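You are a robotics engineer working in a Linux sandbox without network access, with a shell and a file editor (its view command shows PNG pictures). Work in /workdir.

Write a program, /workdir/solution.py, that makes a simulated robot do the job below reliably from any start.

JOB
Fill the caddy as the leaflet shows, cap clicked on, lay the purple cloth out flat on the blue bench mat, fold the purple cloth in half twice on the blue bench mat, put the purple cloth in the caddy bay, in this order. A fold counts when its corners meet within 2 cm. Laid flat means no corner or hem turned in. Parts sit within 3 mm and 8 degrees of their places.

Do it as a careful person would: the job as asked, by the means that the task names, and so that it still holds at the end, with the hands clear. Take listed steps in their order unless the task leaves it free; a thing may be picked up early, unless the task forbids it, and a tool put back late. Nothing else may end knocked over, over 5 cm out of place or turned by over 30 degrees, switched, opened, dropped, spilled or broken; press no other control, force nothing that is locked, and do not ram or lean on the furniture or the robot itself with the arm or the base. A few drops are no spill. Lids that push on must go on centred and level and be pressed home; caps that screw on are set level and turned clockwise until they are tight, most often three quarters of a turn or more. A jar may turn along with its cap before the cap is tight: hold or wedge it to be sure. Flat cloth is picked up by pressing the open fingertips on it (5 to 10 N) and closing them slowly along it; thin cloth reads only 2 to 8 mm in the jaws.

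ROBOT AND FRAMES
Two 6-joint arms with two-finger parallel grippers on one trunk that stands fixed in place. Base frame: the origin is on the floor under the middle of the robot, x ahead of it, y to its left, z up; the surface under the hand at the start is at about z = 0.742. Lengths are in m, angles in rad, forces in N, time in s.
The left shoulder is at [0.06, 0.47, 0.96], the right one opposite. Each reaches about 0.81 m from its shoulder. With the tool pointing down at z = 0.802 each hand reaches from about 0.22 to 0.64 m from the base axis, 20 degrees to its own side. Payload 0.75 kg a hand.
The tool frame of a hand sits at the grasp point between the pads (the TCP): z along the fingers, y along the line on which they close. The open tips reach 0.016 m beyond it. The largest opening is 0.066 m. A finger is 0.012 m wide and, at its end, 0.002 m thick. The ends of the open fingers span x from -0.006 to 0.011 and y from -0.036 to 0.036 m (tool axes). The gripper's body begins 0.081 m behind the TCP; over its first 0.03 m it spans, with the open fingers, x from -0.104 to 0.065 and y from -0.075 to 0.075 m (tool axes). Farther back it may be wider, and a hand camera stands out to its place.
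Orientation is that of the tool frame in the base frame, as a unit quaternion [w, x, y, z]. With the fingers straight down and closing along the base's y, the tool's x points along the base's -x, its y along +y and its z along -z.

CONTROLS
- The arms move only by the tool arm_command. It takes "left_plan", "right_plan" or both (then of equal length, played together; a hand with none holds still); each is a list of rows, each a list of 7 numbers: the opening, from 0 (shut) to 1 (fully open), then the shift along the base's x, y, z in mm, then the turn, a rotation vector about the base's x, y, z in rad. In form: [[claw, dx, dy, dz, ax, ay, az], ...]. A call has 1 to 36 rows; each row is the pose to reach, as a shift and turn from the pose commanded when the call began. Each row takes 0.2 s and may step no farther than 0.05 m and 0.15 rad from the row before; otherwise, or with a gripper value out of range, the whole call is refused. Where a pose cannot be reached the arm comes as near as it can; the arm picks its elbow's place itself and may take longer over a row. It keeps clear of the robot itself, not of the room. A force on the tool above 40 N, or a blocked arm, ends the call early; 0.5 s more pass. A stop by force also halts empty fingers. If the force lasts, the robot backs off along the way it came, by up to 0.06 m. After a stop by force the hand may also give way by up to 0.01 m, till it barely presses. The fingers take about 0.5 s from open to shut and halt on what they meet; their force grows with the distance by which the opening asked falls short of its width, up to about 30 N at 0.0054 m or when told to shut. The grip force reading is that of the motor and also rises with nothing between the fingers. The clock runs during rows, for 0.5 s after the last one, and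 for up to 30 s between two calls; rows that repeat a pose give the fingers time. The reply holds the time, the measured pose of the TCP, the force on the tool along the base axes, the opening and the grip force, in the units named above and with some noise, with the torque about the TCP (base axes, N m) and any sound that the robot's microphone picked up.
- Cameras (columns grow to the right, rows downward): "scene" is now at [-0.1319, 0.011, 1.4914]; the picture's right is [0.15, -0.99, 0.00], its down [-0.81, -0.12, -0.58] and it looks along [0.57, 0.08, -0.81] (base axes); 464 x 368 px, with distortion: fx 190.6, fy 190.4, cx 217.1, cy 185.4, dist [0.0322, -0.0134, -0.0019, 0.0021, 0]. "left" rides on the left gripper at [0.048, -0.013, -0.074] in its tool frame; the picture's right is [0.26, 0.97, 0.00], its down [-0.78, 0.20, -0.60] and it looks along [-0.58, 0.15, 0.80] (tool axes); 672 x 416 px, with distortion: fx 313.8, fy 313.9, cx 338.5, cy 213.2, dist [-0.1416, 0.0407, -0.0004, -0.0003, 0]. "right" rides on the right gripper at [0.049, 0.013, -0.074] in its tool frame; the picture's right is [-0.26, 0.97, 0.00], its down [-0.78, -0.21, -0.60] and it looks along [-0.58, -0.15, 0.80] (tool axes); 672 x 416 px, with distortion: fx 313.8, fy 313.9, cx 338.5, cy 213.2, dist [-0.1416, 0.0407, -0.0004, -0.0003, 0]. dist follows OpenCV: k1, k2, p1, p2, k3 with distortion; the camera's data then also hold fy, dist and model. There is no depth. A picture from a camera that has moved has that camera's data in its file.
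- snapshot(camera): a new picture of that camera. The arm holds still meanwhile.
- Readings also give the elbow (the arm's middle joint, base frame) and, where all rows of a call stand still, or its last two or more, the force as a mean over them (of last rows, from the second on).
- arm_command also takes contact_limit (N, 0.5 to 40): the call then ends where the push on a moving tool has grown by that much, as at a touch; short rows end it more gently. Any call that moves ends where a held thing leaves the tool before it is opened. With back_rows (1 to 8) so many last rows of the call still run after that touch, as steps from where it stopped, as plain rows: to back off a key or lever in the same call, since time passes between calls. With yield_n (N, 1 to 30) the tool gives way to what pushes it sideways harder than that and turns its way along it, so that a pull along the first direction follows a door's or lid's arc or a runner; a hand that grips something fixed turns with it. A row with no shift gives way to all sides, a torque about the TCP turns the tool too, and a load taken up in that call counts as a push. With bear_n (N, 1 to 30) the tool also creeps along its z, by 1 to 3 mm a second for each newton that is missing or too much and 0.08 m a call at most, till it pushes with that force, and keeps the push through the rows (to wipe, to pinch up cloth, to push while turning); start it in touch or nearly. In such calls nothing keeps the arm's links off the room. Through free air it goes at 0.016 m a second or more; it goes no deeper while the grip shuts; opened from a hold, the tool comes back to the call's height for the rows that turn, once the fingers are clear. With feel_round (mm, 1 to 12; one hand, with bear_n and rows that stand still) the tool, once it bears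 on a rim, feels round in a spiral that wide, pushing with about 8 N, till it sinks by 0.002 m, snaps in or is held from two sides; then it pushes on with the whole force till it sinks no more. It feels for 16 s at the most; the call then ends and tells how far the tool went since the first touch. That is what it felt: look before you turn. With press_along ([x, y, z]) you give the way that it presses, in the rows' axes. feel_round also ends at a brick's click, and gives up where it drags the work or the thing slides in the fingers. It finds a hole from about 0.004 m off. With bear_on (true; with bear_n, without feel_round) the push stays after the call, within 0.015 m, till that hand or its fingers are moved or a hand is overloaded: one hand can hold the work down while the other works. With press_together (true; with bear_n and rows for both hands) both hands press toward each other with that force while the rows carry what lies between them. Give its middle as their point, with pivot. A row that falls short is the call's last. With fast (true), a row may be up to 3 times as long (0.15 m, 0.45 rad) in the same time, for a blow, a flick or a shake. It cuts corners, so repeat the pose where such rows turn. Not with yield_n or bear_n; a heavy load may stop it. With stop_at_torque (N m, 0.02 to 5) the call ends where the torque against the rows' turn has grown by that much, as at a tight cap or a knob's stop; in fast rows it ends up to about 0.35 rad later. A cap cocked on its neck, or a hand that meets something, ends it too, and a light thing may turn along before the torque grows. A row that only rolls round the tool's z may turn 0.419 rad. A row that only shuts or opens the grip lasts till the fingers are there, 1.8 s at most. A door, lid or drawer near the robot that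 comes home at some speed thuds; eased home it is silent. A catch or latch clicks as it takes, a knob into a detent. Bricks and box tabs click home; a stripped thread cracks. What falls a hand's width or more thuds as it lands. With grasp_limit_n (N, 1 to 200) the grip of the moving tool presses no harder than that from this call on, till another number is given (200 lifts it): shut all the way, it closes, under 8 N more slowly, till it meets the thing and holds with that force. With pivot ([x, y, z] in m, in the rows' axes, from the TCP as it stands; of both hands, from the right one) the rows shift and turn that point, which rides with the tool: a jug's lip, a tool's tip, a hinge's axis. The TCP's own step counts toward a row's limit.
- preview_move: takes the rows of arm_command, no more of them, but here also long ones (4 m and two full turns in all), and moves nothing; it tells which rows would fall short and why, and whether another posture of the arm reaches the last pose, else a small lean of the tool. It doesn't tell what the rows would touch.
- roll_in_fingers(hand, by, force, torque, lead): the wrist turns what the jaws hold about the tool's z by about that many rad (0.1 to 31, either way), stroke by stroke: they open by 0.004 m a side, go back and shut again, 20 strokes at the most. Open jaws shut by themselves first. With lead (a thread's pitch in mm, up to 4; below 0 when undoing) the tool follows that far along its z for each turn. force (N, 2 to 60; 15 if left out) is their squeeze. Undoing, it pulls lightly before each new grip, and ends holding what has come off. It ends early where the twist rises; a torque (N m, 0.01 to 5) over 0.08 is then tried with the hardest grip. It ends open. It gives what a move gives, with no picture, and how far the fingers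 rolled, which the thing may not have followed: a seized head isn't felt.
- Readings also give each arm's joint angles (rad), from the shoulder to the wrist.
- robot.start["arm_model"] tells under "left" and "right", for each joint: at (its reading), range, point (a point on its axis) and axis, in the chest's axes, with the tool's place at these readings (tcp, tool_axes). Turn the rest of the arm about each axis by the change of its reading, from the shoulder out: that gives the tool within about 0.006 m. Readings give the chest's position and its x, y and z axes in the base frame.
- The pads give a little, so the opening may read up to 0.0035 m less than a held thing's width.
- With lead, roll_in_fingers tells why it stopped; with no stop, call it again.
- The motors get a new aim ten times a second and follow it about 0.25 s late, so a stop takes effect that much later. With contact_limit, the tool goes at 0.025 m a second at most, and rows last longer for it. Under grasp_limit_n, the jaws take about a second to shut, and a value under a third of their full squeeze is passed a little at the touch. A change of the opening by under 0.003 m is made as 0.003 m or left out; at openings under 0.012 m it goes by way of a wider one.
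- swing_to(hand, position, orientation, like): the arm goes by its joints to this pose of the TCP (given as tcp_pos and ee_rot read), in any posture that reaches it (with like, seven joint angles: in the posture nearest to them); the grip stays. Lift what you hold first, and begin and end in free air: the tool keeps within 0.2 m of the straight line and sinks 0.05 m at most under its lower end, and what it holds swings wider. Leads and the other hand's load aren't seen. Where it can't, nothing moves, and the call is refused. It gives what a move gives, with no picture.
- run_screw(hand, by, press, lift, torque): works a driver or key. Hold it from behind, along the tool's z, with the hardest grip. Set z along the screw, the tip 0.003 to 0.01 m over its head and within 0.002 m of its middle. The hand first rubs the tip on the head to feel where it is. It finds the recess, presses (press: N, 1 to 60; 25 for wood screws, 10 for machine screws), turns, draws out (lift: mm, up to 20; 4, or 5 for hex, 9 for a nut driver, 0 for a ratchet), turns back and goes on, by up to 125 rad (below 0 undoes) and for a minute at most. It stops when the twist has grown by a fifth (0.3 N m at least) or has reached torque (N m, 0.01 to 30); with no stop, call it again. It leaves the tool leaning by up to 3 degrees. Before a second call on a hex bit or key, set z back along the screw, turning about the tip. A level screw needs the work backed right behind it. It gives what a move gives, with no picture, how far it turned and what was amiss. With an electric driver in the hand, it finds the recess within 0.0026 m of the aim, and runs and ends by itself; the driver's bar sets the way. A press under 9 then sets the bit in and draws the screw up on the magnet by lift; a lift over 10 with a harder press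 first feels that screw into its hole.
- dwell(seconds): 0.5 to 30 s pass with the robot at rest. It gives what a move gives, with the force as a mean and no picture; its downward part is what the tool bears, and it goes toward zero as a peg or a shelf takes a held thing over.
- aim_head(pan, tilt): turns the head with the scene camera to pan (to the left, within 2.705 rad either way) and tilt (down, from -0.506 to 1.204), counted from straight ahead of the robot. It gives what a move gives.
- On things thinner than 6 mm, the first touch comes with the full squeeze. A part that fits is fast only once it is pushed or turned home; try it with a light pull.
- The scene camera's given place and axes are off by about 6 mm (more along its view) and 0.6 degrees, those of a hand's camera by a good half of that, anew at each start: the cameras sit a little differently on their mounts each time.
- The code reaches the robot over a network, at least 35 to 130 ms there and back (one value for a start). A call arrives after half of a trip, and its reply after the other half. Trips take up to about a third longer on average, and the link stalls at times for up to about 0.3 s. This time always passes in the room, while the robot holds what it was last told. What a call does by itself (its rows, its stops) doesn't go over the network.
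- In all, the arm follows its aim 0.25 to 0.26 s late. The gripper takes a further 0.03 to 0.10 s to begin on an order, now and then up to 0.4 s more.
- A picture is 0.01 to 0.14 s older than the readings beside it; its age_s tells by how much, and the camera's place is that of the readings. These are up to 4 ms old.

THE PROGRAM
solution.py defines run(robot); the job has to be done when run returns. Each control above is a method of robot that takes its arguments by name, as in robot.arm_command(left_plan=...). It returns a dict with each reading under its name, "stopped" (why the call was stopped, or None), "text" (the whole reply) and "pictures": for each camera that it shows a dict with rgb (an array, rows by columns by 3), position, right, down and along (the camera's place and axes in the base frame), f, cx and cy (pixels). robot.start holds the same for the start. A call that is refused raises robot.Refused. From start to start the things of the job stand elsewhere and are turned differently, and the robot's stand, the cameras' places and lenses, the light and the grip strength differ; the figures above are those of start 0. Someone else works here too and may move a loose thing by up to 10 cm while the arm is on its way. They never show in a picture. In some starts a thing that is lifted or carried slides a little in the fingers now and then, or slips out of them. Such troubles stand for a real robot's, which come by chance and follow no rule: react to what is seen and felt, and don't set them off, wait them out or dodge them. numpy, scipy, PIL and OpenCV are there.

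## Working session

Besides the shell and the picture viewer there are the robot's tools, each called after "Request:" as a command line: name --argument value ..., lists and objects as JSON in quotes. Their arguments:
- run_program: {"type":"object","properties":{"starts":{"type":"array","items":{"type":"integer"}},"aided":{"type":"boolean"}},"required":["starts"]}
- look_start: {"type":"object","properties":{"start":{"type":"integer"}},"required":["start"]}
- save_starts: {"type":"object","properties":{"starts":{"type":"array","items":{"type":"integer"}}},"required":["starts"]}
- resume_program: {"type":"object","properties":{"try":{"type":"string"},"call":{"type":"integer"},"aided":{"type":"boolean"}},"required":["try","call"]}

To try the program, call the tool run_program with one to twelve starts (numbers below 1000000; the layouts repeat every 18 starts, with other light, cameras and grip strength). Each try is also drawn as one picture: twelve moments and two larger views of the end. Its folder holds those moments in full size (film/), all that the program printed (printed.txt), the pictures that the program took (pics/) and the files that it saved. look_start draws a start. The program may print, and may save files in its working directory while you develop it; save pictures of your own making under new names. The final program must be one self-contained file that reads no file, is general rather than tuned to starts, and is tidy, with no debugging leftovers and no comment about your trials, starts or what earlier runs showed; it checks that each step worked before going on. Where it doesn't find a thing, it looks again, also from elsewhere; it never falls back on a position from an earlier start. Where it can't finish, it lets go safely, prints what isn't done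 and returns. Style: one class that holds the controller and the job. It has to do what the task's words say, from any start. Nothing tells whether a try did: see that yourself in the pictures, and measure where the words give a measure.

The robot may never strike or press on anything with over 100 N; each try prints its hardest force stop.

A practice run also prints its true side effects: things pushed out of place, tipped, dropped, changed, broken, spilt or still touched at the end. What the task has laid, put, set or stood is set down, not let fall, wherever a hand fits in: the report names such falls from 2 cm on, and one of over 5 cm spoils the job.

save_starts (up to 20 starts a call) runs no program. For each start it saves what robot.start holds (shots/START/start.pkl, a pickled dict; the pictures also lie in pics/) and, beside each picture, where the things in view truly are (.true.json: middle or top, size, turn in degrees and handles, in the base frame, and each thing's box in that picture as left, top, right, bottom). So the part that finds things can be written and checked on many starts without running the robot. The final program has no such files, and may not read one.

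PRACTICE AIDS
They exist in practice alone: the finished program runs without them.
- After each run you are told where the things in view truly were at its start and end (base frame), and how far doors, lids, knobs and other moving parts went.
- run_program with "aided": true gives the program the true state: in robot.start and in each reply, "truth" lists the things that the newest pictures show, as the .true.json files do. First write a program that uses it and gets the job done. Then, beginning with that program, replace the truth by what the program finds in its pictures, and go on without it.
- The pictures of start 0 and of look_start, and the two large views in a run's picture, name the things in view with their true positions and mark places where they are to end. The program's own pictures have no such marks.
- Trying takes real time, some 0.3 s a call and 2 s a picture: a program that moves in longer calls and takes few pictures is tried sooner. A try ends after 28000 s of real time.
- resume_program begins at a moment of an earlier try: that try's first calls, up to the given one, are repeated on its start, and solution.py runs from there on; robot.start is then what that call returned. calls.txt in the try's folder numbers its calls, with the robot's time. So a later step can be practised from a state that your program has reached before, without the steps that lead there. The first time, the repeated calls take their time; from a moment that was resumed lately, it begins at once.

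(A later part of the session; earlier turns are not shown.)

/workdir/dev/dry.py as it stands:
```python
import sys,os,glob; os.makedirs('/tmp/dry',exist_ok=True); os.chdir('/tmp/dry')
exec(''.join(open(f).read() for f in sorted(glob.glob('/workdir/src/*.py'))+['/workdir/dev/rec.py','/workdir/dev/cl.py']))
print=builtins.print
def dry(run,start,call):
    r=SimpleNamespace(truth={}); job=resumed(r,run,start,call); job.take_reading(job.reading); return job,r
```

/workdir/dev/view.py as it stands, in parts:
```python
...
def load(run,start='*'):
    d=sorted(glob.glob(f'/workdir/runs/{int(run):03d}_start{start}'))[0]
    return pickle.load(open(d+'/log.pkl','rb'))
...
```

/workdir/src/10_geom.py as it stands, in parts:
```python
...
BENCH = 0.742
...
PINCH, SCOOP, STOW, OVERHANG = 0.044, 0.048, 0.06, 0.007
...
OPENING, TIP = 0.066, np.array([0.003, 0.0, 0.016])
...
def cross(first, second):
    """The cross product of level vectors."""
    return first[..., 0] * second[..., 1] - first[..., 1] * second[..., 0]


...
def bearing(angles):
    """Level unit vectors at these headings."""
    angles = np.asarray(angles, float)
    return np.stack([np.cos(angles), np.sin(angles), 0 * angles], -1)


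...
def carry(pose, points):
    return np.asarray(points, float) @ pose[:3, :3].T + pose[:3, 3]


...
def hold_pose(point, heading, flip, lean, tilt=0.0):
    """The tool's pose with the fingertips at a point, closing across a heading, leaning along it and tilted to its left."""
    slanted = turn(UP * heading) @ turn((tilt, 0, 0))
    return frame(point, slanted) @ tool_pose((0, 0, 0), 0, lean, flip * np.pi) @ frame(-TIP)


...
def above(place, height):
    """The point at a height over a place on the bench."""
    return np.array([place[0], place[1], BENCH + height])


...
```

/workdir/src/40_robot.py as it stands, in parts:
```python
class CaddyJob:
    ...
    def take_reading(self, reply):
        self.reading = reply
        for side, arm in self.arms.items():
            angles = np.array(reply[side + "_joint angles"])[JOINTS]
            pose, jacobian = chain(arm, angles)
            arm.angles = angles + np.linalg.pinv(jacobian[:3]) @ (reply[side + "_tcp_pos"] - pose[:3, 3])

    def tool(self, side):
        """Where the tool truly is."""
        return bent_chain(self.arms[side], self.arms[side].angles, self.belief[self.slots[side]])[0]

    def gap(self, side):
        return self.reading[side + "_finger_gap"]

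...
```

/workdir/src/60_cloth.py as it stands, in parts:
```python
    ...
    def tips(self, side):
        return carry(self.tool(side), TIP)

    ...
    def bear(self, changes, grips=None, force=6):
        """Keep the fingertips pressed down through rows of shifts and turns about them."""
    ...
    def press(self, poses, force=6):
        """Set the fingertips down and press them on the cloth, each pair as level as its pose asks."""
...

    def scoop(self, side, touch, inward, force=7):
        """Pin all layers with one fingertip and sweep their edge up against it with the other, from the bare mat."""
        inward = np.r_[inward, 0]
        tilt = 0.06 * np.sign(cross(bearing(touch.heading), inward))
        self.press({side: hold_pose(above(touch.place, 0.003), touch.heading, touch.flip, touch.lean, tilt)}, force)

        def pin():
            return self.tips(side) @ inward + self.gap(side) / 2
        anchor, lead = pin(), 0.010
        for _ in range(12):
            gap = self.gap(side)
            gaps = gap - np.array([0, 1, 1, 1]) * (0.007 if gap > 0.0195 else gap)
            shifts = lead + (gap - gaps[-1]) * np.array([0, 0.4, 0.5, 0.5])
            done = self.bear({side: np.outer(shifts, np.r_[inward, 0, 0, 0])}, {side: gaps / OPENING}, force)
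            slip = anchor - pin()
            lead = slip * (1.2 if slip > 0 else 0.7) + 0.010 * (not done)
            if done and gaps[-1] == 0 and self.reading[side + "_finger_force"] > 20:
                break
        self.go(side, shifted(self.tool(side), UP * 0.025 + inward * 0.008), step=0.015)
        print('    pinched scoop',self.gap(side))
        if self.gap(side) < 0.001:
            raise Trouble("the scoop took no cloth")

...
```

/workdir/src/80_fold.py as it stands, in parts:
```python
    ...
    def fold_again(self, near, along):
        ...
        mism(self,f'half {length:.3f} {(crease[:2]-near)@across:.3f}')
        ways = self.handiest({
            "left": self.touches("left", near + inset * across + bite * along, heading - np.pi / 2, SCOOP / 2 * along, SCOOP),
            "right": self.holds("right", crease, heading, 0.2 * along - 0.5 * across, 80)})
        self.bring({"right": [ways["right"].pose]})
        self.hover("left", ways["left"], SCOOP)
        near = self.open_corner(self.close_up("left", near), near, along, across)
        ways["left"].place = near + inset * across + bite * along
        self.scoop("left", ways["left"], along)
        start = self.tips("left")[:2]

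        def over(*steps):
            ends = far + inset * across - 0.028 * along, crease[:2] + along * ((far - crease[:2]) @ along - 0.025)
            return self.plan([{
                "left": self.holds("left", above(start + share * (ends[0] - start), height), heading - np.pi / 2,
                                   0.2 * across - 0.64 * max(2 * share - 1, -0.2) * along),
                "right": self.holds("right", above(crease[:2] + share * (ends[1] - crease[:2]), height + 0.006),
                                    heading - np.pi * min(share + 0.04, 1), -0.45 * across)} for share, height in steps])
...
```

```bash
cd /workdir; cat src/10_geom.py src/30_cloth_vision.py
```

```text
"""Fill the cleaning caddy, then spread the purple cloth, fold it twice and stow it."""
from itertools import permutations, product
from types import SimpleNamespace

import cv2
import numpy as np
from scipy.ndimage import gaussian_filter1d, maximum_filter1d
from scipy.spatial import cKDTree
from scipy.spatial.transform import Rotation

SIDES, OTHER = ("left", "right"), {"left": "right", "right": "left"}
UP = np.array([0.0, 0.0, 1.0])

# The bench and its things (m). The caddy's x axis points from its bay to its sockets.
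BENCH = 0.742
MAT_HALF = np.array([0.29, 0.34])
CADDY_HALF = np.array([0.135, 0.100])
RIM_HEIGHT, DIVIDER_HEIGHT, FOAM_HEIGHT, FLOOR_HEIGHT = 0.030, 0.029, 0.0278, 0.004
FOAM_NEAR, FOAM_FAR, FOAM_SIDE = 0.0674, 0.1325, 0.0975
BAY_MIDDLE, BAY_HALF = -0.034, 0.097
SOCKETS = {"bottle": (0.1001, 0.060, 0.0157), "tube": (0.1001, 0.0, 0.0117), "brush": (0.1001, -0.060, 0.0087)}
PROFILES = {  # From the foot up: radius and height in mm, and the colour of the surface that begins there.
    "bottle": [(15, 0, "azure"), (15, 27.6, "light"), (15.4, 27.7, "light"), (15.4, 66, "azure"), (15, 66.1, "azure"),
               (15, 70.2, "azure"), (9.6, 74.4, "light"), (9.6, 86.5, "light"), (6, 86.8, "light"), (6, 98, "light")],
    "tube": [(11, 0, "light"), (11, 31.5, "light"), (11.4, 31.6, "light"), (11.4, 62.2, "light"), (11, 62.3, "light"),
             (11, 71.9, "green"), (12, 72, "green"), (12, 84, "green")],
    "brush": [(8, 0, "orange"), (8, 60, "orange"), (6.4, 65.8, "light"), (6.1, 76, "dark"), (9, 95.6, "dark"),
              (7, 103, "dark")],
    "cap": [(12.5, 0, "light"), (12.5, 28, "light")],
}
GRIP_HEIGHTS = {"bottle": 0.058, "tube": 0.060, "brush": 0.056, "cap": 0.023}
CAP_SEAT, STAND_OFF = 0.073, 0.075
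LEAFLET_HALF, LEAFLET_TOP, LEAFLET_FOOT = 0.21, np.array([0.134, 0.0, 0.265]), 0.193
CLOTH, STITCH = 0.295, 0.002
PINCH, SCOOP, STOW, OVERHANG = 0.044, 0.048, 0.06, 0.007
PINCH_BITE, SCOOP_BITE = (PINCH / 2 + 0.008, 0.012), (PINCH / 2 - OVERHANG, 0.005)

# The robot.
JOINTS = [0, 1, 3, 4, 5, 6]
UPPER_ARM, FOREARM, HAND, ELBOW_CRANK = 0.3058, 0.300, 0.1996, 0.1955
EASY_RANGE = np.array([(-2.6, -1.5, 0.65, -2.2, 0.22, -2.85), (2.6, 1.15, 3.0, 2.2, 2.1, 2.85)])
DEAD_BAND = np.array([0.005, 0.013, 0.005, 0.002, 0.002, 0.003])
TRUNK_FRONT, TRUNK_TOP, HAND_ROOM = 0.158, 0.865, 0.02
OPENING, TIP = 0.066, np.array([0.003, 0.0, 0.016])
FINGER_EDGE = np.array([[13.1, 11.8, -8.0], [8.3, 0.5, 16.8], [-1.6, 0.1, 15.6], [-17.7, 4.4, -30.0]]) / 1000
FINGER_BULK = np.array([[8.3, 2.5, 16.8], [8.3, 0, 16.8], [-1.6, 0, 15.6], [-1.6, 2.5, 15.6], [-25, 6, -50],
                        [16, 5, -50], [15, 19, -21], [15, 40, -30], [15, 50, -48], [-22, 50, -48]]) / 1000
ARM_ERRORS = np.r_[0.025, 0.02, 0.025, 0.06, 0.04, 0.06, 0.04, 0.05, 0.04, [0.0015] * 3, [0.004] * 3]
POSE_NOISE = np.r_[[0.0012] * 3, [0.004] * 3]


class Trouble(Exception):
    """A step could not be done."""


# ---------------------------------------------------------------- geometry

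def unit(vectors):
    vectors = np.asarray(vectors, float)
    return vectors / np.maximum(np.linalg.norm(vectors, axis=-1, keepdims=True), 1e-12)


def cross(first, second):
    """The cross product of level vectors."""
    return first[..., 0] * second[..., 1] - first[..., 1] * second[..., 0]


def heading_of(vector):
    return np.arctan2(vector[1], vector[0])


def bearing(angles):
    """Level unit vectors at these headings."""
    angles = np.asarray(angles, float)
    return np.stack([np.cos(angles), np.sin(angles), 0 * angles], -1)


def turn(vector):
    """The rotation matrix of a rotation vector."""
    return cv2.Rodrigues(np.array(vector, float))[0]


def frame(position=(0, 0, 0), axes=np.eye(3)):
    pose = np.eye(4)
    pose[:3, :3], pose[:3, 3] = axes, position
    return pose


def flat_frame(place):
    """The frame of a thing that stands on the bench at (x, y, yaw)."""
    return frame((place[0], place[1], BENCH), turn(UP * place[2]))


def carry(pose, points):
    return np.asarray(points, float) @ pose[:3, :3].T + pose[:3, 3]


def nudge(pose, change):
    """Shift a pose, and turn it about its own origin, both along the base's axes."""
    return frame(pose[:3, 3] + change[:3], turn(change[3:]) @ pose[:3, :3])


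def shifted(pose, shift):
    return frame(pose[:3, 3] + shift, pose[:3, :3])


def difference(start, end):
    """The change that nudges one pose to another."""
    return np.r_[end[:3, 3] - start[:3, 3], Rotation.from_matrix(end[:3, :3] @ start[:3, :3].T).as_rotvec()]


def tool_pose(position, heading=0.0, lean=0.0, roll=0.0):
    """Fingers down and leaning out towards a heading, then rolled about their own axis."""
    return frame(position, turn(UP * heading) @ turn((0, -lean, 0)) @ turn(UP * roll) @ np.diag([-1.0, 1.0, -1.0]))


def slopes(function, at, step=1e-5):
    """A function's value, and its derivatives along the last axis."""
    value = function(at)
    return value, np.stack([(function(at + step * axis) - value) / step for axis in np.eye(len(at))], -1)


def chain(arm, angles):
    """The tool's pose and the arm's Jacobian at these joint angles."""
    pose, points, axes = np.eye(4), [], []
    for point, axis, angle in zip(arm.points, arm.axes, angles - arm.home):
        points.append(carry(pose, point))
        axes.append(pose[:3, :3] @ axis)
        swing = turn(axis * angle)
        pose = pose @ frame(point - swing @ point, swing)
    pose = pose @ arm.home_pose
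    return pose, np.vstack([np.cross(axes, pose[:3, 3] - np.array(points)).T, np.transpose(axes)])


def bent_chain(arm, angles, errors):
    """The tool's pose with the joints' offsets, their sag under the arm's weight and the hand's own offset."""
    true_angles = angles + errors[:6]
    true_angles[[1, 2, 4]] -= errors[6:9] * chain(arm, angles)[1][2, [1, 2, 4]]
    pose, jacobian = chain(arm, true_angles)
    return pose @ nudge(np.eye(4), errors[9:]), jacobian


def joint_angles(arm, pose, guess, errors=np.zeros(15)):
    """The angles that bring the tool nearest to a pose, and by how much they miss it."""
    angles = np.array(guess, float)
    for _ in range(40):
        reached, jacobian = bent_chain(arm, angles, errors)
        miss = difference(reached, pose)
        if np.abs(miss).max() < 2e-5:
            break
        step = np.linalg.solve(jacobian.T @ jacobian + 1e-4 * np.eye(6), jacobian.T @ miss)
        angles = np.clip(angles + step * min(1.0, 0.3 / max(np.abs(step).max(), 1e-9)), *arm.limits.T)
    return angles, np.linalg.norm(miss[:3]) + 0.1 * np.linalg.norm(miss[3:])


def posture(arm, pose):
    """The joint angles of a pose, with the elbow up and the wrist bent down."""
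    x, y, z = pose[:3, 3] - HAND * pose[:3, 2] - arm.points[1]
    bend = np.arccos(np.clip((x * x + y * y + z * z - UPPER_ARM ** 2 - FOREARM ** 2) / (2 * UPPER_ARM * FOREARM), -1, 1))
    upper = np.arctan2(np.hypot(x, y), z) - np.arctan2(FOREARM * np.sin(bend), UPPER_ARM + FOREARM * np.cos(bend))
    wrist = (turn(UP * np.arctan2(y, x)) @ turn((0, upper + bend, 0))).T @ pose[:3, :3]
    mirror = np.sign(arm.axes[0, 2])
    return np.array([mirror * np.arctan2(y, x), upper - ELBOW_CRANK, bend + ELBOW_CRANK,
                     mirror * np.arctan2(wrist[1, 2], wrist[0, 2]), np.arccos(np.clip(wrist[2, 2], -1, 1)),
                     mirror * np.arctan2(wrist[2, 1], -wrist[2, 0])])


def lattice(corner, *sides, spacing=0.01):
    """Points that fill a line, a parallelogram or a block, from one corner and the sides that meet there."""
    points = np.array([corner], float)
    for side in np.array(sides, float):
        steps = np.linspace(0, 1, int(np.linalg.norm(side) / spacing) + 2)
        points = (points[:, None] + steps[:, None] * side).reshape(-1, 3)
    return points


def hand_points(gap):
    """Points on the fingers, the gripper's body and its camera, in the tool's frame."""
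    pieces = [lattice((-0.104, -0.078, z), (0.169, 0, 0), (0, 0.156, 0), spacing=0.014) for z in (-0.081, -0.11)]
    pieces.append(lattice((0.03, -0.035, -0.08), (0.04, 0, 0), (0, 0.07, 0), (0, 0, 0.015), spacing=0.016))
    for share in np.linspace(0, 1, 11):
        section = lattice((-0.004 - 0.026 * share, gap / 2, 0.016 - 0.097 * share), (0.013 + 0.035 * share, 0, 0),
                          (0, 0.003 + 0.04 * share, 0), spacing=0.014)
        pieces += [section, section * (1, -1, 1)]
    return np.vstack(pieces)


def leaflet_points():
    """Points on the leaflet's easel, in the frame of its lower front edge."""
    corner, across = np.array([0, -LEAFLET_HALF, 0]), np.array([0, 2 * LEAFLET_HALF, 0])
    back = LEAFLET_TOP - (LEAFLET_FOOT, 0, 0)
    ends = [lattice(corner + end + share * LEAFLET_TOP, ((1 - share) * LEAFLET_FOOT, 0, 0))
            for end in (0, across) for share in np.linspace(0, 1, 27)]
    return np.vstack([lattice(corner, across, LEAFLET_TOP), lattice(corner + (LEAFLET_FOOT, 0, 0), across, back), *ends])


def caddy_points():
    """Points on the caddy's rim and its foam block."""
    rim = [lattice((*start, RIM_HEIGHT), (*(end - start), 0), spacing=0.006)
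           for start, end, _ in rectangle_sides(-CADDY_HALF, CADDY_HALF)]
    foam = lattice((FOAM_NEAR - 0.003, -FOAM_SIDE, DIVIDER_HEIGHT), (FOAM_FAR - FOAM_NEAR, 0, 0), (0, 2 * FOAM_SIDE, 0))
    return np.vstack([*rim, foam])


def profile_of(name):
    """A part's radii, heights and colours."""
    radii, heights, colours = zip(*PROFILES[name])
    return np.array(radii) / 1000, np.array(heights) / 1000, colours


def part_points(name):
    """Points on a part's surface."""
    radii, heights, _ = profile_of(name)
    levels = np.r_[heights, np.arange(0, heights[-1], 0.008)]
    rings = np.interp(levels, heights, radii)[:, None, None] * bearing(np.arange(12) * np.pi / 6)
    return (rings + levels[:, None, None] * UP).reshape(-1, 3)


def rectangle_sides(low, high):
    """A rectangle's sides, anticlockwise, with their outward normals."""
    corners = np.array([high, (low[0], high[1]), low, (high[0], low[1])])
    return zip(corners, np.roll(corners, -1, 0), np.array([(0, 1), (-1, 0), (0, -1), (1, 0)]))


def hold_pose(point, heading, flip, lean, tilt=0.0):
    """The tool's pose with the fingertips at a point, closing across a heading, leaning along it and tilted to its left."""
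    slanted = turn(UP * heading) @ turn((tilt, 0, 0))
    return frame(point, slanted) @ tool_pose((0, 0, 0), 0, lean, flip * np.pi) @ frame(-TIP)


def bulk(points):
    """Those of the hand's points that belong to its fingers, its rail and its camera."""
    return (points[:, 0] > -0.04) & ((points[:, 0] < 0.026) | (np.abs(points[:, 1]) < 0.036))


def leftward(vector):
    """A level vector turned a quarter turn to the left."""
    return np.array([-vector[1], vector[0]])


def above(place, height):
    """The point at a height over a place on the bench."""
    return np.array([place[0], place[1], BENCH + height])


def ring(centre, radius):
    """Places on the bench all round a centre."""
    return np.asarray(centre)[:2] + radius * bearing(np.arange(24) * np.pi / 12)[:, :2]


def outside(pose, half, places):
    """How far places lie outside a rectangle on the bench; below zero inside it."""
    beyond = np.abs((places - pose[:2, 3]) @ pose[:2, :2]) - half
    return np.linalg.norm(np.maximum(beyond, 0), axis=-1) + np.minimum(beyond.max(-1), 0)


PARKED = {"left": tool_pose((0.3, 0.48, 1.01)), "right": tool_pose((0.3, -0.5, 1.01))}



def cloth_outline(views, low=(0.08, -0.6), high=(0.76, 0.7), cell=0.0015):
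    """The cloth's outline on the bench, anticlockwise in even steps, and where the pictures confirm it."""
    grid = ground_grid(low, high, cell, BENCH + 0.002)
    cloth, bare = 0.0, 0.0
    for view in views:
        pixels = project(view, grid)
        weight = sample(view.clear, pixels) * (0.3 / np.linalg.norm(grid - view.pose[:3, 3], axis=-1)) ** 3
        purple = sample(view.maps["purple"], pixels)
        cloth = cloth + weight * purple
        bare = bare + weight * (1 - purple) * sample(np.maximum(view.maps["mat"], view.maps["light"]), pixels)
    mask = (cloth > 1.2 * bare + 0.01).astype(np.uint8)
    contours = cv2.findContours(cv2.morphologyEx(mask, cv2.MORPH_OPEN, np.ones((3, 3), np.uint8)),
                                cv2.RETR_EXTERNAL, cv2.CHAIN_APPROX_NONE)[0]
    contour = max(contours, key=cv2.contourArea, default=None)
    if contour is None or cv2.contourArea(contour) * cell ** 2 < 0.001:
        return None
    points = gaussian_filter1d(contour[:, 0, ::-1] * cell + low, 1.0, axis=0, mode="wrap")
    lengths = np.r_[0, np.cumsum(np.linalg.norm(np.roll(points, -1, 0) - points, axis=1))]
    points = np.transpose([np.interp(np.arange(0, lengths[-1], STITCH), lengths[:-1], values, period=lengths[-1])
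                           for values in points.T])
    along = unit(np.roll(points, -2, 0) - np.roll(points, 2, 0))
    outward = np.c_[along[:, 1], -along[:, 0]]
    seen = sample(bare.astype(np.float32), ((points + 0.005 * outward - low) / cell)[:, ::-1]) > 0.01
    return SimpleNamespace(points=points + cell / 2 * outward, seen=seen, shadow=shadow_beside(views, points, outward),
                           area=cv2.contourArea(contour) * cell ** 2,
                           centre=np.argwhere(cv2.drawContours(0 * mask, [contour], 0, 1, -1)).mean(0) * cell + low)


def shadow_beside(views, points, outward):
    """How much darker the bench is just outside an outline: little by a thin hem, more by a thick fold."""
    probes = points[:, None] + outward[:, None] * np.array([0.005, 0.008, 0.021, 0.026])[:, None]
    pixels = [project(view, np.dstack([probes, np.full(probes.shape[:2], BENCH)])) for view in views]
    shown = np.array([sample(view.clear, at).min(1) > 0.99 for view, at in zip(views, pixels)])
    drops = np.array([np.log(sample(view.rgb, at).sum(-1) + 20) @ (-0.5, -0.5, 0.5, 0.5) for view, at in zip(views, pixels)])
    return np.sum(np.clip(drops, -0.1, 0.4) * shown, 0) / np.maximum(shown.sum(0), 1)


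def cloth_corners(outline):
    """The points of an outline that may be corners, best first, each with its hems' directions and straight lengths."""
    points, count = outline.points, len(outline.points)
    ahead, behind = unit(np.roll(points, -6, 0) - points), unit(np.roll(points, 6, 0) - points)
    bend = np.pi - np.arctan2(cross(ahead, behind), np.sum(ahead * behind, 1)) % (2 * np.pi)
    corners = []
    for index in np.flatnonzero((bend > 0.8) & (bend == maximum_filter1d(bend, 11, mode="wrap"))):
        hems, runs, anchors = [], [], []
        for way in (1, -1):
            stretch = points[(index + way * np.arange(2, count // 2)) % count]
            seen = np.cumprod(outline.seen[(index + way * np.arange(2, count // 2)) % count])
            run = 6
            while run < seen.sum() and np.abs(cross(stretch[:run] - stretch[0], unit(stretch[run] - stretch[0]))).max() < 0.0025:
                run += 1
            near = stretch[:min(run - 1, 20)]
            direction = np.linalg.svd(near - near.mean(0))[2][0]
            hems.append(direction * np.sign(direction @ (near[-1] - near[0])))
            runs.append((run + 2) * STITCH * seen[5])
            anchors.append(near.mean(0))
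        angle = np.arctan2(cross(*hems), hems[0] @ hems[1])
        if not 0.35 < angle < 2.3:
            continue
        point = anchors[0] + hems[0] * cross(anchors[1] - anchors[0], hems[1]) / cross(*hems)
        blunt = np.linalg.norm(point - points[index])
        score = (np.exp(-((angle - np.pi / 2) / 0.3) ** 2 / 2) * ramp(blunt, 0.012, 0.003)
                 * np.prod(0.3 + 0.7 * ramp(np.array(runs), 0.015, 0.06)))
        corners.append(SimpleNamespace(point=point if blunt < 0.005 else points[index], index=index, hems=np.array(hems),
                                       runs=np.array(runs), angle=angle, score=score, inward=unit(hems[0] + hems[1])))
    return sorted(corners, key=lambda corner: -corner.score)

def cloth_hems(outline):
    """Pairs of corners, anticlockwise, that may be the ends of one hem, best first."""
    hems, count = [], len(outline.points)
    for first, second in permutations(cloth_corners(outline), 2):
        stretch = (first.index + np.arange((second.index - first.index) % count)) % count
        length, along = np.linalg.norm(second.point - first.point), unit(second.point - first.point)
        bow = np.abs(cross(outline.points[stretch] - first.point, along)).max()
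        score = ((first.score * second.score) ** 0.25 * ramp(length, 0.15, 0.27) * ramp(length, 0.33, 0.3)
                 * ramp(bow, 0.11, 0.03) * np.exp(-10 * max(outline.shadow[stretch].mean(), 0)))
        hems.append(SimpleNamespace(ends=(first, second), length=length, along=along, bow=bow, score=score))
    return sorted(hems, key=lambda hem: -hem.score)


def quadrangle(outline):
    """The corners of the four straight sides that fit an outline best, anticlockwise from the far left one."""
    yaw = np.radians((cv2.minAreaRect(outline.points.astype(np.float32))[2] + 45) % 90 - 45)
    tips = np.argmax(outline.points @ bearing(yaw + np.pi / 4 + np.arange(4) * np.pi / 2)[:, :2].T, 0)
    lines = []
    for start, end in zip(tips, np.roll(tips, -1)):
        side = np.roll(outline.points, -start, 0)[:(end - start) % len(outline.points) + 1]
        lines.append(cv2.fitLine(side.astype(np.float32), cv2.DIST_L1, 0, 1e-5, 1e-4).reshape(2, 2).astype(float))
    return np.array([anchor + along * cross(last_anchor - anchor, last) / (cross(along, last) + 1e-9)
                     for (along, anchor), (last, last_anchor) in zip(lines, np.roll(lines, 1, 0))])


def lies_flat(outline, corners):
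    """Whether an outline is the cloth's full square, with no corner or hem turned in."""
    sides = np.linalg.norm(corners - np.roll(corners, 1, 0), axis=1)
    blunt = cKDTree(outline.points).query(corners)[0]
    print('FLAT?',(sides*1000).round(),(blunt*1000).round(1))
    return outline.area > 0.96 * CLOTH ** 2 and outline.seen.mean() > 0.9 and sides.min() > CLOTH - 0.009 and blunt.max() < 0.0065
```

```bash
cd /workdir/dev; cat tr.py; cat e43.py; echo; cat e44.py; ls ../runs | tail -8; grep -v '^  #' ../runs/071_start55/log.txt | cut -c1-220 | head -40
```

```text
# tr.py RUN START from to corners : true corners relative to the left fingertips (along closing dir, across, up)
exec(open('/workdir/dev/dry.py').read())
sys.path.insert(0,'/workdir/dev')
from view import load
run,start,a,b=map(int,sys.argv[1:5]); cs=[int(c) for c in sys.argv[5].split(',')]; side=sys.argv[6] if len(sys.argv)>6 else 'left'
log=load(run,start); job,r=dry(run,start,a)
for k in range(a,min(b,len(log))):
    x=log[k][2]
    if 'left_tcp_pos' not in x: continue
    job.take_reading(x); T=job.tool(side); tip=carry(T,TIP); y=unit(T[:2,1]); n=leftward(y)
    for t in x.get('truth') or []:
        if t['name']=='purple cloth':
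            C=np.array(t['own_corners']); builtins.print(k,'gap',round(job.gap(side)*1000,1),'tip',(tip*1000-(0,0,742)).round().astype(int).tolist(),[[round(1000*v) for v in ((C[c,:2]-tip[:2])@y,(C[c,:2]-tip[:2])@n,C[c,2]-tip[2])] for c in cs])
def main(r):
    job=resumed(r,67,55,104); near,along=job.folding_place(); across=-leftward(along); job.take_reading(r.start)
    def bear(self,*a,_b=CaddyJob.bear,**k):
        d=_b(self,*a,**k); r.snapshot(camera='left'); return d
    CaddyJob.bear=bear
    def scoop(self,*a,_s=CaddyJob.scoop,**k):
        _s(self,*a,**k); r.snapshot(camera='left'); self.lift(['left'],0.02); r.snapshot(camera='left')
    CaddyJob.scoop=scoop
    far,along=job.fold_again(near,along); across=-leftward(along); job.look('left'); uv(job,along,across,far)

def trial(job,r,along,p,final,inset=0.016,**k):
    across=-leftward(along); C=truec(job)[[1,2],:2]; near=along*(C@along).min()+across*(C@across).min(); opening=p+0.007
    pre=[round(1000*(C[1]-C[0])@d) for d in (along,across)]; z=((truec(job)[[1,2],2]-BENCH)*1000).round().astype(int).tolist()
    T=job.touches('left',near+inset*across+(opening/2-0.007)*along,heading_of(along)-np.pi/2,opening/2*along,opening,[0])[0]
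    job.arms['left'].flip=0; job.go('left',shifted(T.pose,UP*0.035),grip=opening/OPENING)
    tr=scoop2(job,'left',T,along,final,**k); g=lambda: (round(job.gap('left')*1000,1),round(job.reading['left_finger_force']))
    a=g(),rel(job,'left',(1,2),along); low=job.tool('left')
    job.go('left',shifted(low,UP*0.025+np.r_[along,0]*0.005),shifted(low,UP*0.06+np.r_[along,0]*0.025),step=0.015); r.snapshot(camera='left')
    print('ACT',round(p*1000),round(final*1000),k,'pre',pre,z,'pin',tr,*a,'up',g(),rel(job,'left',(1,2),along))
    job.go('left',shifted(low,UP*0.012-np.r_[along,0]*0.008),step=0.02)
    job.go('left',shifted(low,UP*0.007-np.r_[along,0]*(opening/2+0.008)),grip=opening/OPENING,step=0.008); job.lift(['left'],0.04)
def main(r):
    job=resumed(r,67,55,104); near,along=job.folding_place(); across=-leftward(along); job.take_reading(r.start)
    crease=job.tips('right'); job.bring({'right':[job.holds('right',crease,heading_of(along),0.2*along-0.5*across)[0].pose]})
    job.hover('left',job.touches('left',near+0.016*across,heading_of(along)-np.pi/2,flips=[0])[0])
    for p,f in TRIALS: trial(job,r,along,p/1000,f/1000)
TRIALS=[(32,5),(46,5),(32,0),(46,0),(59,5),(59,0),(39,5),(32,5),(46,5)]
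067_start55
067_start56
067_start59
067_start65
068_start55
069_start55
070_start55
071_start55
ACT 32 5 {} pre [0, -1] [2, 4] pin [0, -3, -4, -4] (9.6, 16) [[-2, 11, -2], [-2, 10, -1]] up (4.6, 0) [[-31, 10, -27], [-38, 9, -28]]
ACT 46 5 {} pre [-7, 1] [2, 1] pin [-3, -6, -8, 4, 3, 8] (5.0, 0) [[-18, 15, -2], [-11, 15, -1]] up (5.0, 0) [[-51, 11, -36], [-46, 4, -32]]
ACT 32 0 {} pre [-15, 24] [2, 7] pin [-3, -6, -6, -4] (2.6, 10) [[-17, 16, -1], [-13, 7, -2]] up (2.6, 10) [[-35, 12, -39], [-11, 8, -11]]
ACT 46 0 {} pre [-3, 4] [2, 2] pin [-1, -3, 3, 0, -3, -10] (2.6, 18) [[-30, 16, 0], [-12, 13, -1]] up (2.6, 18) [[-44, 14, -37], [-9, 12, -11]]
ACT 59 5 {} pre [27, 6] [2, 3] pin [-4, -7, -4, 2, 3, 3, 3, 2] (7.3, 9) [[-6, 10, -2], [-1, 5, 1]] up (5.3, 2) [[-6, 2, -11], [0, -1, 3]]
ACT 59 0 {} pre [-18, -8] [1, 1] pin [1, -4, -5, -6, -5, 0, -1, 0] (6.3, 8) [[-1, -10, 11], [-4, -9, 9]] up (4.0, 24) [[-7, -16, 4], [-6, -12, -9]]
ACT 39 5 {} pre [-1, -2] [1, 1] pin [-4, -4, -6, 0, -1, -2] (5.6, 2) [[-22, 14, -1], [-32, 24, -1]] up (5.9, 3) [[-21, -4, -49], [-38, 25, -41]]
ACT 32 5 {} pre [-29, -33] [1, 1] pin [-2, -1, -1, -7, -5] (5.0, 0) [[5, -13, -4], [-18, 24, -3]] up (5.3, 0) [[-20, -14, -52], [-48, 26, -52]]
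ACT 46 5 {} pre [-33, -38] [1, 2] pin [-2, -3, -4, -2, -1, -1] (5.0, 1) [[-5, -18, -2], [-39, 32, -2]] up (5.0, 2) [[-20, -18, -44], [-27, 16, -38]]
```

```bash
cd /workdir/dev; python3 tr.py 70 55 1 30 1,2 | cut -c1-150; python3 - <<'E'
exec(open('/workdir/dev/dry.py').read())
sys.path.insert(0,'/workdir/dev')
from view import load
log=load(70,55); job,r=dry(70,55,3)
for k in range(3,30):
    x=log[k][2]
    if 'left_tcp_pos' not in x or log[k][0]!='arm_command': continue
    job.take_reading(x); T=job.tool('left'); g=job.gap('left')
    builtins.print(k,round(g*1000,1),'tips z',[round((carry(T,TIP+(0,s*g/2,0))[2]-BENCH)*1000,1) for s in (-1,1)],'y',T[:3,1].round(2),x['left_contact_force'])
E
```

```text
1 gap 66.0 tip [459, 135, 164] [[-156, -239, -162], [-157, -238, -160]]
3 gap 66.0 tip [225, -39, 166] [[16, 4, -164], [14, 5, -162]]
5 gap 66.0 tip [225, -40, 166] [[15, 5, -164], [13, 5, -162]]
6 gap 47.9 tip [256, -44, 63] [[-15, 9, -61], [-15, 10, -59]]
8 gap 47.9 tip [257, -48, 14] [[-13, 12, -12], [-15, 11, -11]]
9 gap 47.9 tip [258, -51, 9] [[-14, 12, -7], [-16, 11, -6]]
11 gap 40.9 tip [258, -46, 2] [[-16, 9, -1], [-18, 8, -1]]
13 gap 33.7 tip [259, -46, 1] [[-13, 8, 0], [-15, 9, 1]]
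15 gap 26.7 tip [261, -45, 2] [[-10, 7, -1], [-11, 9, 0]]
17 gap 19.1 tip [265, -43, 2] [[-7, 6, -1], [-7, 8, 1]]
19 gap 6.3 tip [274, -37, 3] [[-1, 8, -2], [-2, 9, 1]]
21 gap 3.3 tip [275, -36, 2] [[0, 8, -1], [0, 8, 0]]
23 gap 2.6 tip [276, -35, 2] [[0, 7, -1], [1, 8, 0]]
25 gap 2.6 tip [280, -29, 6] [[-2, 0, -1], [1, 8, 0]]
27 gap 2.3 tip [282, -30, 27] [[-25, 6, -12], [1, 8, 0]]
29 gap 2.3 tip [368, 41, 98] [[-102, -68, -79], [0, 9, 2]]
3 66.0 tips z [np.float64(166.0), np.float64(165.9)] y [ 0.66 -0.75 -0.  ] [-0.6, 7.3, -0.6]
5 66.0 tips z [np.float64(166.0), np.float64(165.9)] y [ 0.66 -0.75 -0.  ] [-1.6, 5.8, -0.9]
6 47.9 tips z [np.float64(61.7), np.float64(63.4)] y [0.78 0.63 0.03] [-0.9, -0.6, 1.9]
8 47.9 tips z [np.float64(12.1), np.float64(14.9)] y [0.78 0.62 0.06] [-2.3, 6.2, 3.4]
9 47.9 tips z [np.float64(7.6), np.float64(10.2)] y [0.78 0.62 0.05] [-1.0, 3.0, 5.8]
11 40.9 tips z [np.float64(0.4), np.float64(2.6)] y [0.79 0.61 0.05] [-1.1, 1.5, 4.3]
13 33.7 tips z [np.float64(0.3), np.float64(2.1)] y [0.79 0.6  0.05] [-2.0, -3.0, 9.7]
15 26.7 tips z [np.float64(0.8), np.float64(2.1)] y [0.8  0.6  0.05] [-2.0, -4.8, 9.1]
17 19.1 tips z [np.float64(1.2), np.float64(2.1)] y [0.8  0.6  0.05] [-2.6, -4.0, 6.6]
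19 6.3 tips z [np.float64(2.2), np.float64(2.5)] y [0.81 0.59 0.04] [-1.9, -6.3, 9.2]
21 3.3 tips z [np.float64(1.7), np.float64(1.8)] y [0.8  0.59 0.04] [-2.4, -6.4, 8.5]
23 2.6 tips z [np.float64(1.7), np.float64(1.8)] y [0.8  0.59 0.04] [-2.4, -6.0, 9.0]
25 2.6 tips z [np.float64(5.9), np.float64(6.0)] y [0.81 0.59 0.04] [2.5, -5.4, -1.9]
27 2.3 tips z [np.float64(27.1), np.float64(27.2)] y [0.81 0.59 0.04] [1.9, -4.5, -2.2]
29 2.3 tips z [np.float64(98.4), np.float64(98.4)] y [ 0.78  0.62 -0.  ] [2.1, -2.9, -1.3]
```

```bash
cd /workdir; cp -r src old/src9; python3 - <<'E'
import re
p='src/60_cloth.py'; s=open(p).read()
s=s.replace('''    def scoop(self, side, touch, inward, force=7):
        """Pin all layers with one fingertip and sweep their edge up against it with the other, from the bare mat."""
        inward = np.r_[inward, 0]
        tilt = 0.06 * np.sign(cross(bearing(touch.heading), inward))
        self.press({side: hold_pose(above(touch.place, 0.003), touch.heading, touch.flip, touch.lean, tilt)}, force)

        def pin():
            return self.tips(side) @ inward + self.gap(side) / 2
        anchor, lead = pin(), 0.010
        for _ in range(12):''','''    def scoop(self, side, touch, inward, stagger=0.0, force=7):
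        """Pin all layers with one fingertip and sweep their edge up against it with the other, from the bare mat.

        The top layer is first drawn back by the stagger, so that the one beneath meets a pad too."""
        inward = np.r_[inward, 0]
        tilt = 0.06 * np.sign(cross(bearing(touch.heading), inward))
        self.press({side: hold_pose(above(touch.place, 0.003) - stagger * inward, touch.heading, touch.flip, touch.lean, tilt)}, force)

        def pin():
            return self.tips(side) @ inward + self.gap(side) / 2
        anchor, lead = pin() + stagger, 0.010
        for _ in range(4 if stagger else 0):
            self.bear({side: np.outer((0.5, 1, 1), np.r_[inward, 0, 0, 0]) * (anchor - pin() + lead)}, force=force)
            lead = 0.0
            print('     staggered',round((pin()-anchor)*1000,1))
            if anchor - pin() < 0.002:
                break
        for _ in range(12):''')
s=s.replace('''            slip = anchor - pin()
''','''            slip = anchor - pin()
            print('     pin',round(-slip*1000,1),self.gap(side))
''')
open(p,'w').write(s)
p='src/80_fold.py'; s=open(p).read()
s=s.replace('self.scoop("left", ways["left"], along)','self.scoop("left", ways["left"], along, STAGGER)').replace('- 0.028 * along','- 0.021 * along')
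open(p,'w').write(s)
p='src/10_geom.py'; s=open(p).read()
s=s.replace('PINCH, SCOOP, STOW, OVERHANG = 0.044, 0.048, 0.06, 0.007','PINCH, SCOOP, STOW, OVERHANG, STAGGER = 0.044, 0.044, 0.06, 0.007, 0.010')
open(p,'w').write(s)
E
sh dev/mk.sh e43; cat dev/mk.sh
```

```text
built
#!/bin/sh
cd /workdir; cat src/*.py dev/rec.py dev/cl.py dev/$1.py > solution.py; python3 -m py_compile solution.py && echo built
```

Request:
resume_program --try "067_start55" --call 104 --aided true

```text
start 55: the program ran to its end; ended at 343 s after 42 calls; force stops 0; side effects: none; picture: runs/072_start55/film.png
truly, at the start (base frame, m): screen cleaner bottle middle [0.648, -0.327, 0.791], turned -80.0 degrees; swab tube middle [0.531, -0.343, 0.784], turned -100.0 degrees; dust brush middle [0.499, -0.453, 0.793], turned -108.0 degrees; spray cap middle [0.611, -0.434, 0.756], turned 99.0 degrees; purple cloth middle [0.441, 0.315, 0.755], its own corners [[0.45, 0.382, 0.748], [0.411, 0.316, 0.741], [0.44, 0.197, 0.741], [0.53, 0.372, 0.741]], 24% lying open; blue bench mat top [0.455, -0.15, 0.742], turned -90.0 degrees; caddy bay top [0.301, -0.335, 0.746], turned -90.0 degrees; cleaning caddy middle [0.335, -0.335, 0.757], turned -90.0 degrees; slim battery middle [0.53, -0.665, 0.756], turned -90.0 degrees
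truly, at the end (base frame, m): screen cleaner bottle middle [0.648, -0.327, 0.791], turned -80.0 degrees; swab tube middle [0.531, -0.343, 0.784], turned -100.0 degrees; dust brush middle [0.499, -0.453, 0.793], turned -108.0 degrees; spray cap middle [0.611, -0.434, 0.756], turned 99.0 degrees; purple cloth middle [0.457, 0.039, 0.747], its own corners [[0.469, 0.134, 0.743], [0.456, 0.131, 0.751], [0.471, 0.137, 0.761], [0.464, 0.135, 0.744]], 26% lying open; blue bench mat top [0.455, -0.15, 0.742], turned -90.0 degrees; caddy bay top [0.301, -0.335, 0.746], turned -90.0 degrees; leaflet middle [0.69, -0.021, 0.875], turned -98.0 degrees; cleaning caddy middle [0.335, -0.335, 0.757], turned -90.0 degrees; red scrap tray middle [0.38, 0.57, 0.754], turned -90.0 degrees
```

```bash
cd /workdir/dev; grep -v '^  #' ../runs/072_start55/log.txt | cut -c1-200; python3 tr.py 72 55 8 45 1,2 | cut -c1-150; grep -n snapshot ../runs/072_start55/log.txt | awk '{print $2}' | tr '\n' ' '; cat z.py
```

```text
    look [ 0.3  1.4  0.1  2.5  0.1  1.9  0.2 -0.3 -0.6  0.1 -0.2 -0.5] 24 32
    look [ 0.3  0.6 -0.3  1.9  0.2  2.1 -0.1 -0.   0.2 -0.  -0.   0.2] 8 161
MISMATCH half 0.303 0.134 [3, 6, 293, 293, 297, 297] z [1, 2, 4, 1]
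    look [ 0.6  0.4 -0.1  2.4 -0.1  2.7 -0.1  0.1  0.  -0.   0.1 -0. ] 24 169
     staggered -5.8
     staggered -5.7
     staggered -5.4
     staggered -4.8
     pin -2.3 0.0366
     pin 1.7 0.0287
     pin 3.7 0.0205
     pin 3.2 0.0135
     pin 2.1 0.005
     pin 1.1 0.003
    pinched scoop 0.0026
    look [-0.   0.9 -0.   2.5 -0.7  0.6  0.   0.1 -0.2  0.   0.1 -0.2] 12 36
    look [-0.2 -1.   0.   0.8 -2.  -0.8 -0.1  0.2  0.2 -0.   0.1  0.2] 31 120
   uv [(0, 6, 1), (-12, 1, 9), (3, 5, 19), (-3, 2, 2)]
8 gap 43.9 tip [251, -57, 16] [[-4, 14, -14], [-6, 13, -13]]
9 gap 43.9 tip [251, -59, 12] [[-3, 16, -10], [-5, 15, -9]]
11 gap 43.9 tip [251, -59, 10] [[-4, 15, -8], [-6, 14, -7]]
13 gap 44.2 tip [251, -53, 1] [[-8, 10, 1], [-10, 9, 2]]
15 gap 44.2 tip [251, -53, 1] [[-8, 10, 1], [-10, 9, 2]]
17 gap 44.6 tip [251, -53, 1] [[-8, 10, 1], [-10, 9, 2]]
19 gap 44.2 tip [252, -52, 1] [[-8, 10, 1], [-10, 9, 2]]
21 gap 36.6 tip [257, -49, 1] [[-12, 11, 1], [-13, 10, 4]]
23 gap 28.7 tip [264, -44, 1] [[-12, 11, 2], [-12, 11, 7]]
25 gap 20.5 tip [269, -42, 1] [[-7, 8, 5], [-9, 10, 8]]
27 gap 13.5 tip [272, -40, 2] [[-1, 2, 10], [-6, 10, 7]]
29 gap 5.0 tip [274, -38, 2] [[1, 0, 10], [-2, 8, 3]]
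31 gap 3.0 tip [274, -38, 2] [[1, 0, 10], [0, 8, 3]]
33 gap 2.6 tip [276, -33, 5] [[1, 0, 11], [0, 9, 3]]
35 gap 2.6 tip [277, -32, 24] [[0, 0, 11], [-1, 9, 3]]
37 gap 2.6 tip [370, 40, 99] [[0, 1, 13], [-2, 9, 5]]
39 gap 2.6 tip [457, 113, 18] [[8, 1, 11], [1, 9, 6]]
40 gap 20.5 tip [457, 113, 18] [[5, 11, 7], [0, 0, 16]]
41 gap 20.5 tip [471, 135, 68] [[-14, 6, -59], [2, 2, -49]]
#2 #4 #7 #10 #12 #14 #16 #18 #20 #22 #24 #26 #28 #30 #32 #34 #36 #38 #42 # z.py RUN:START idx cols : crops round the fingertips
import os,sys,cv2,numpy as np
from view import load,rgb,sheet
log=load(*sys.argv[1].split(':')); ims=[]
ks=[k for p in sys.argv[2].split(',') for k in range(int(p.split('-')[0]),int(p.split('-')[-1])+1) if k<len(log)]
for k in ks:
    for c,p in log[k][2].get('pictures',{}).items():
        if c=='scene' or k==0: continue
        im=cv2.rotate(rgb(p)[:,:,::-1].copy(),cv2.ROTATE_180); im=cv2.resize(im[eval(os.environ.get("Z","np.s_[130:390,150:522]"))],None,fx=float(os.environ.get("F",1)),fy=float(os.environ.get("F",1)))
        cv2.putText(im,f'{k}{c[0]}',(5,25),0,0.9,(0,255,255),2); ims.append(im)
sheet(ims,int(sys.argv[3]),'/workdir/pics/a.png',int(sys.argv[4]) if len(sys.argv)>4 else 1500)
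```

```bash
cd /workdir/dev; python3 z.py 72:55 12,20,22,24,26,28,30,36,38,42 4 1400
```

```text
(no output)
```

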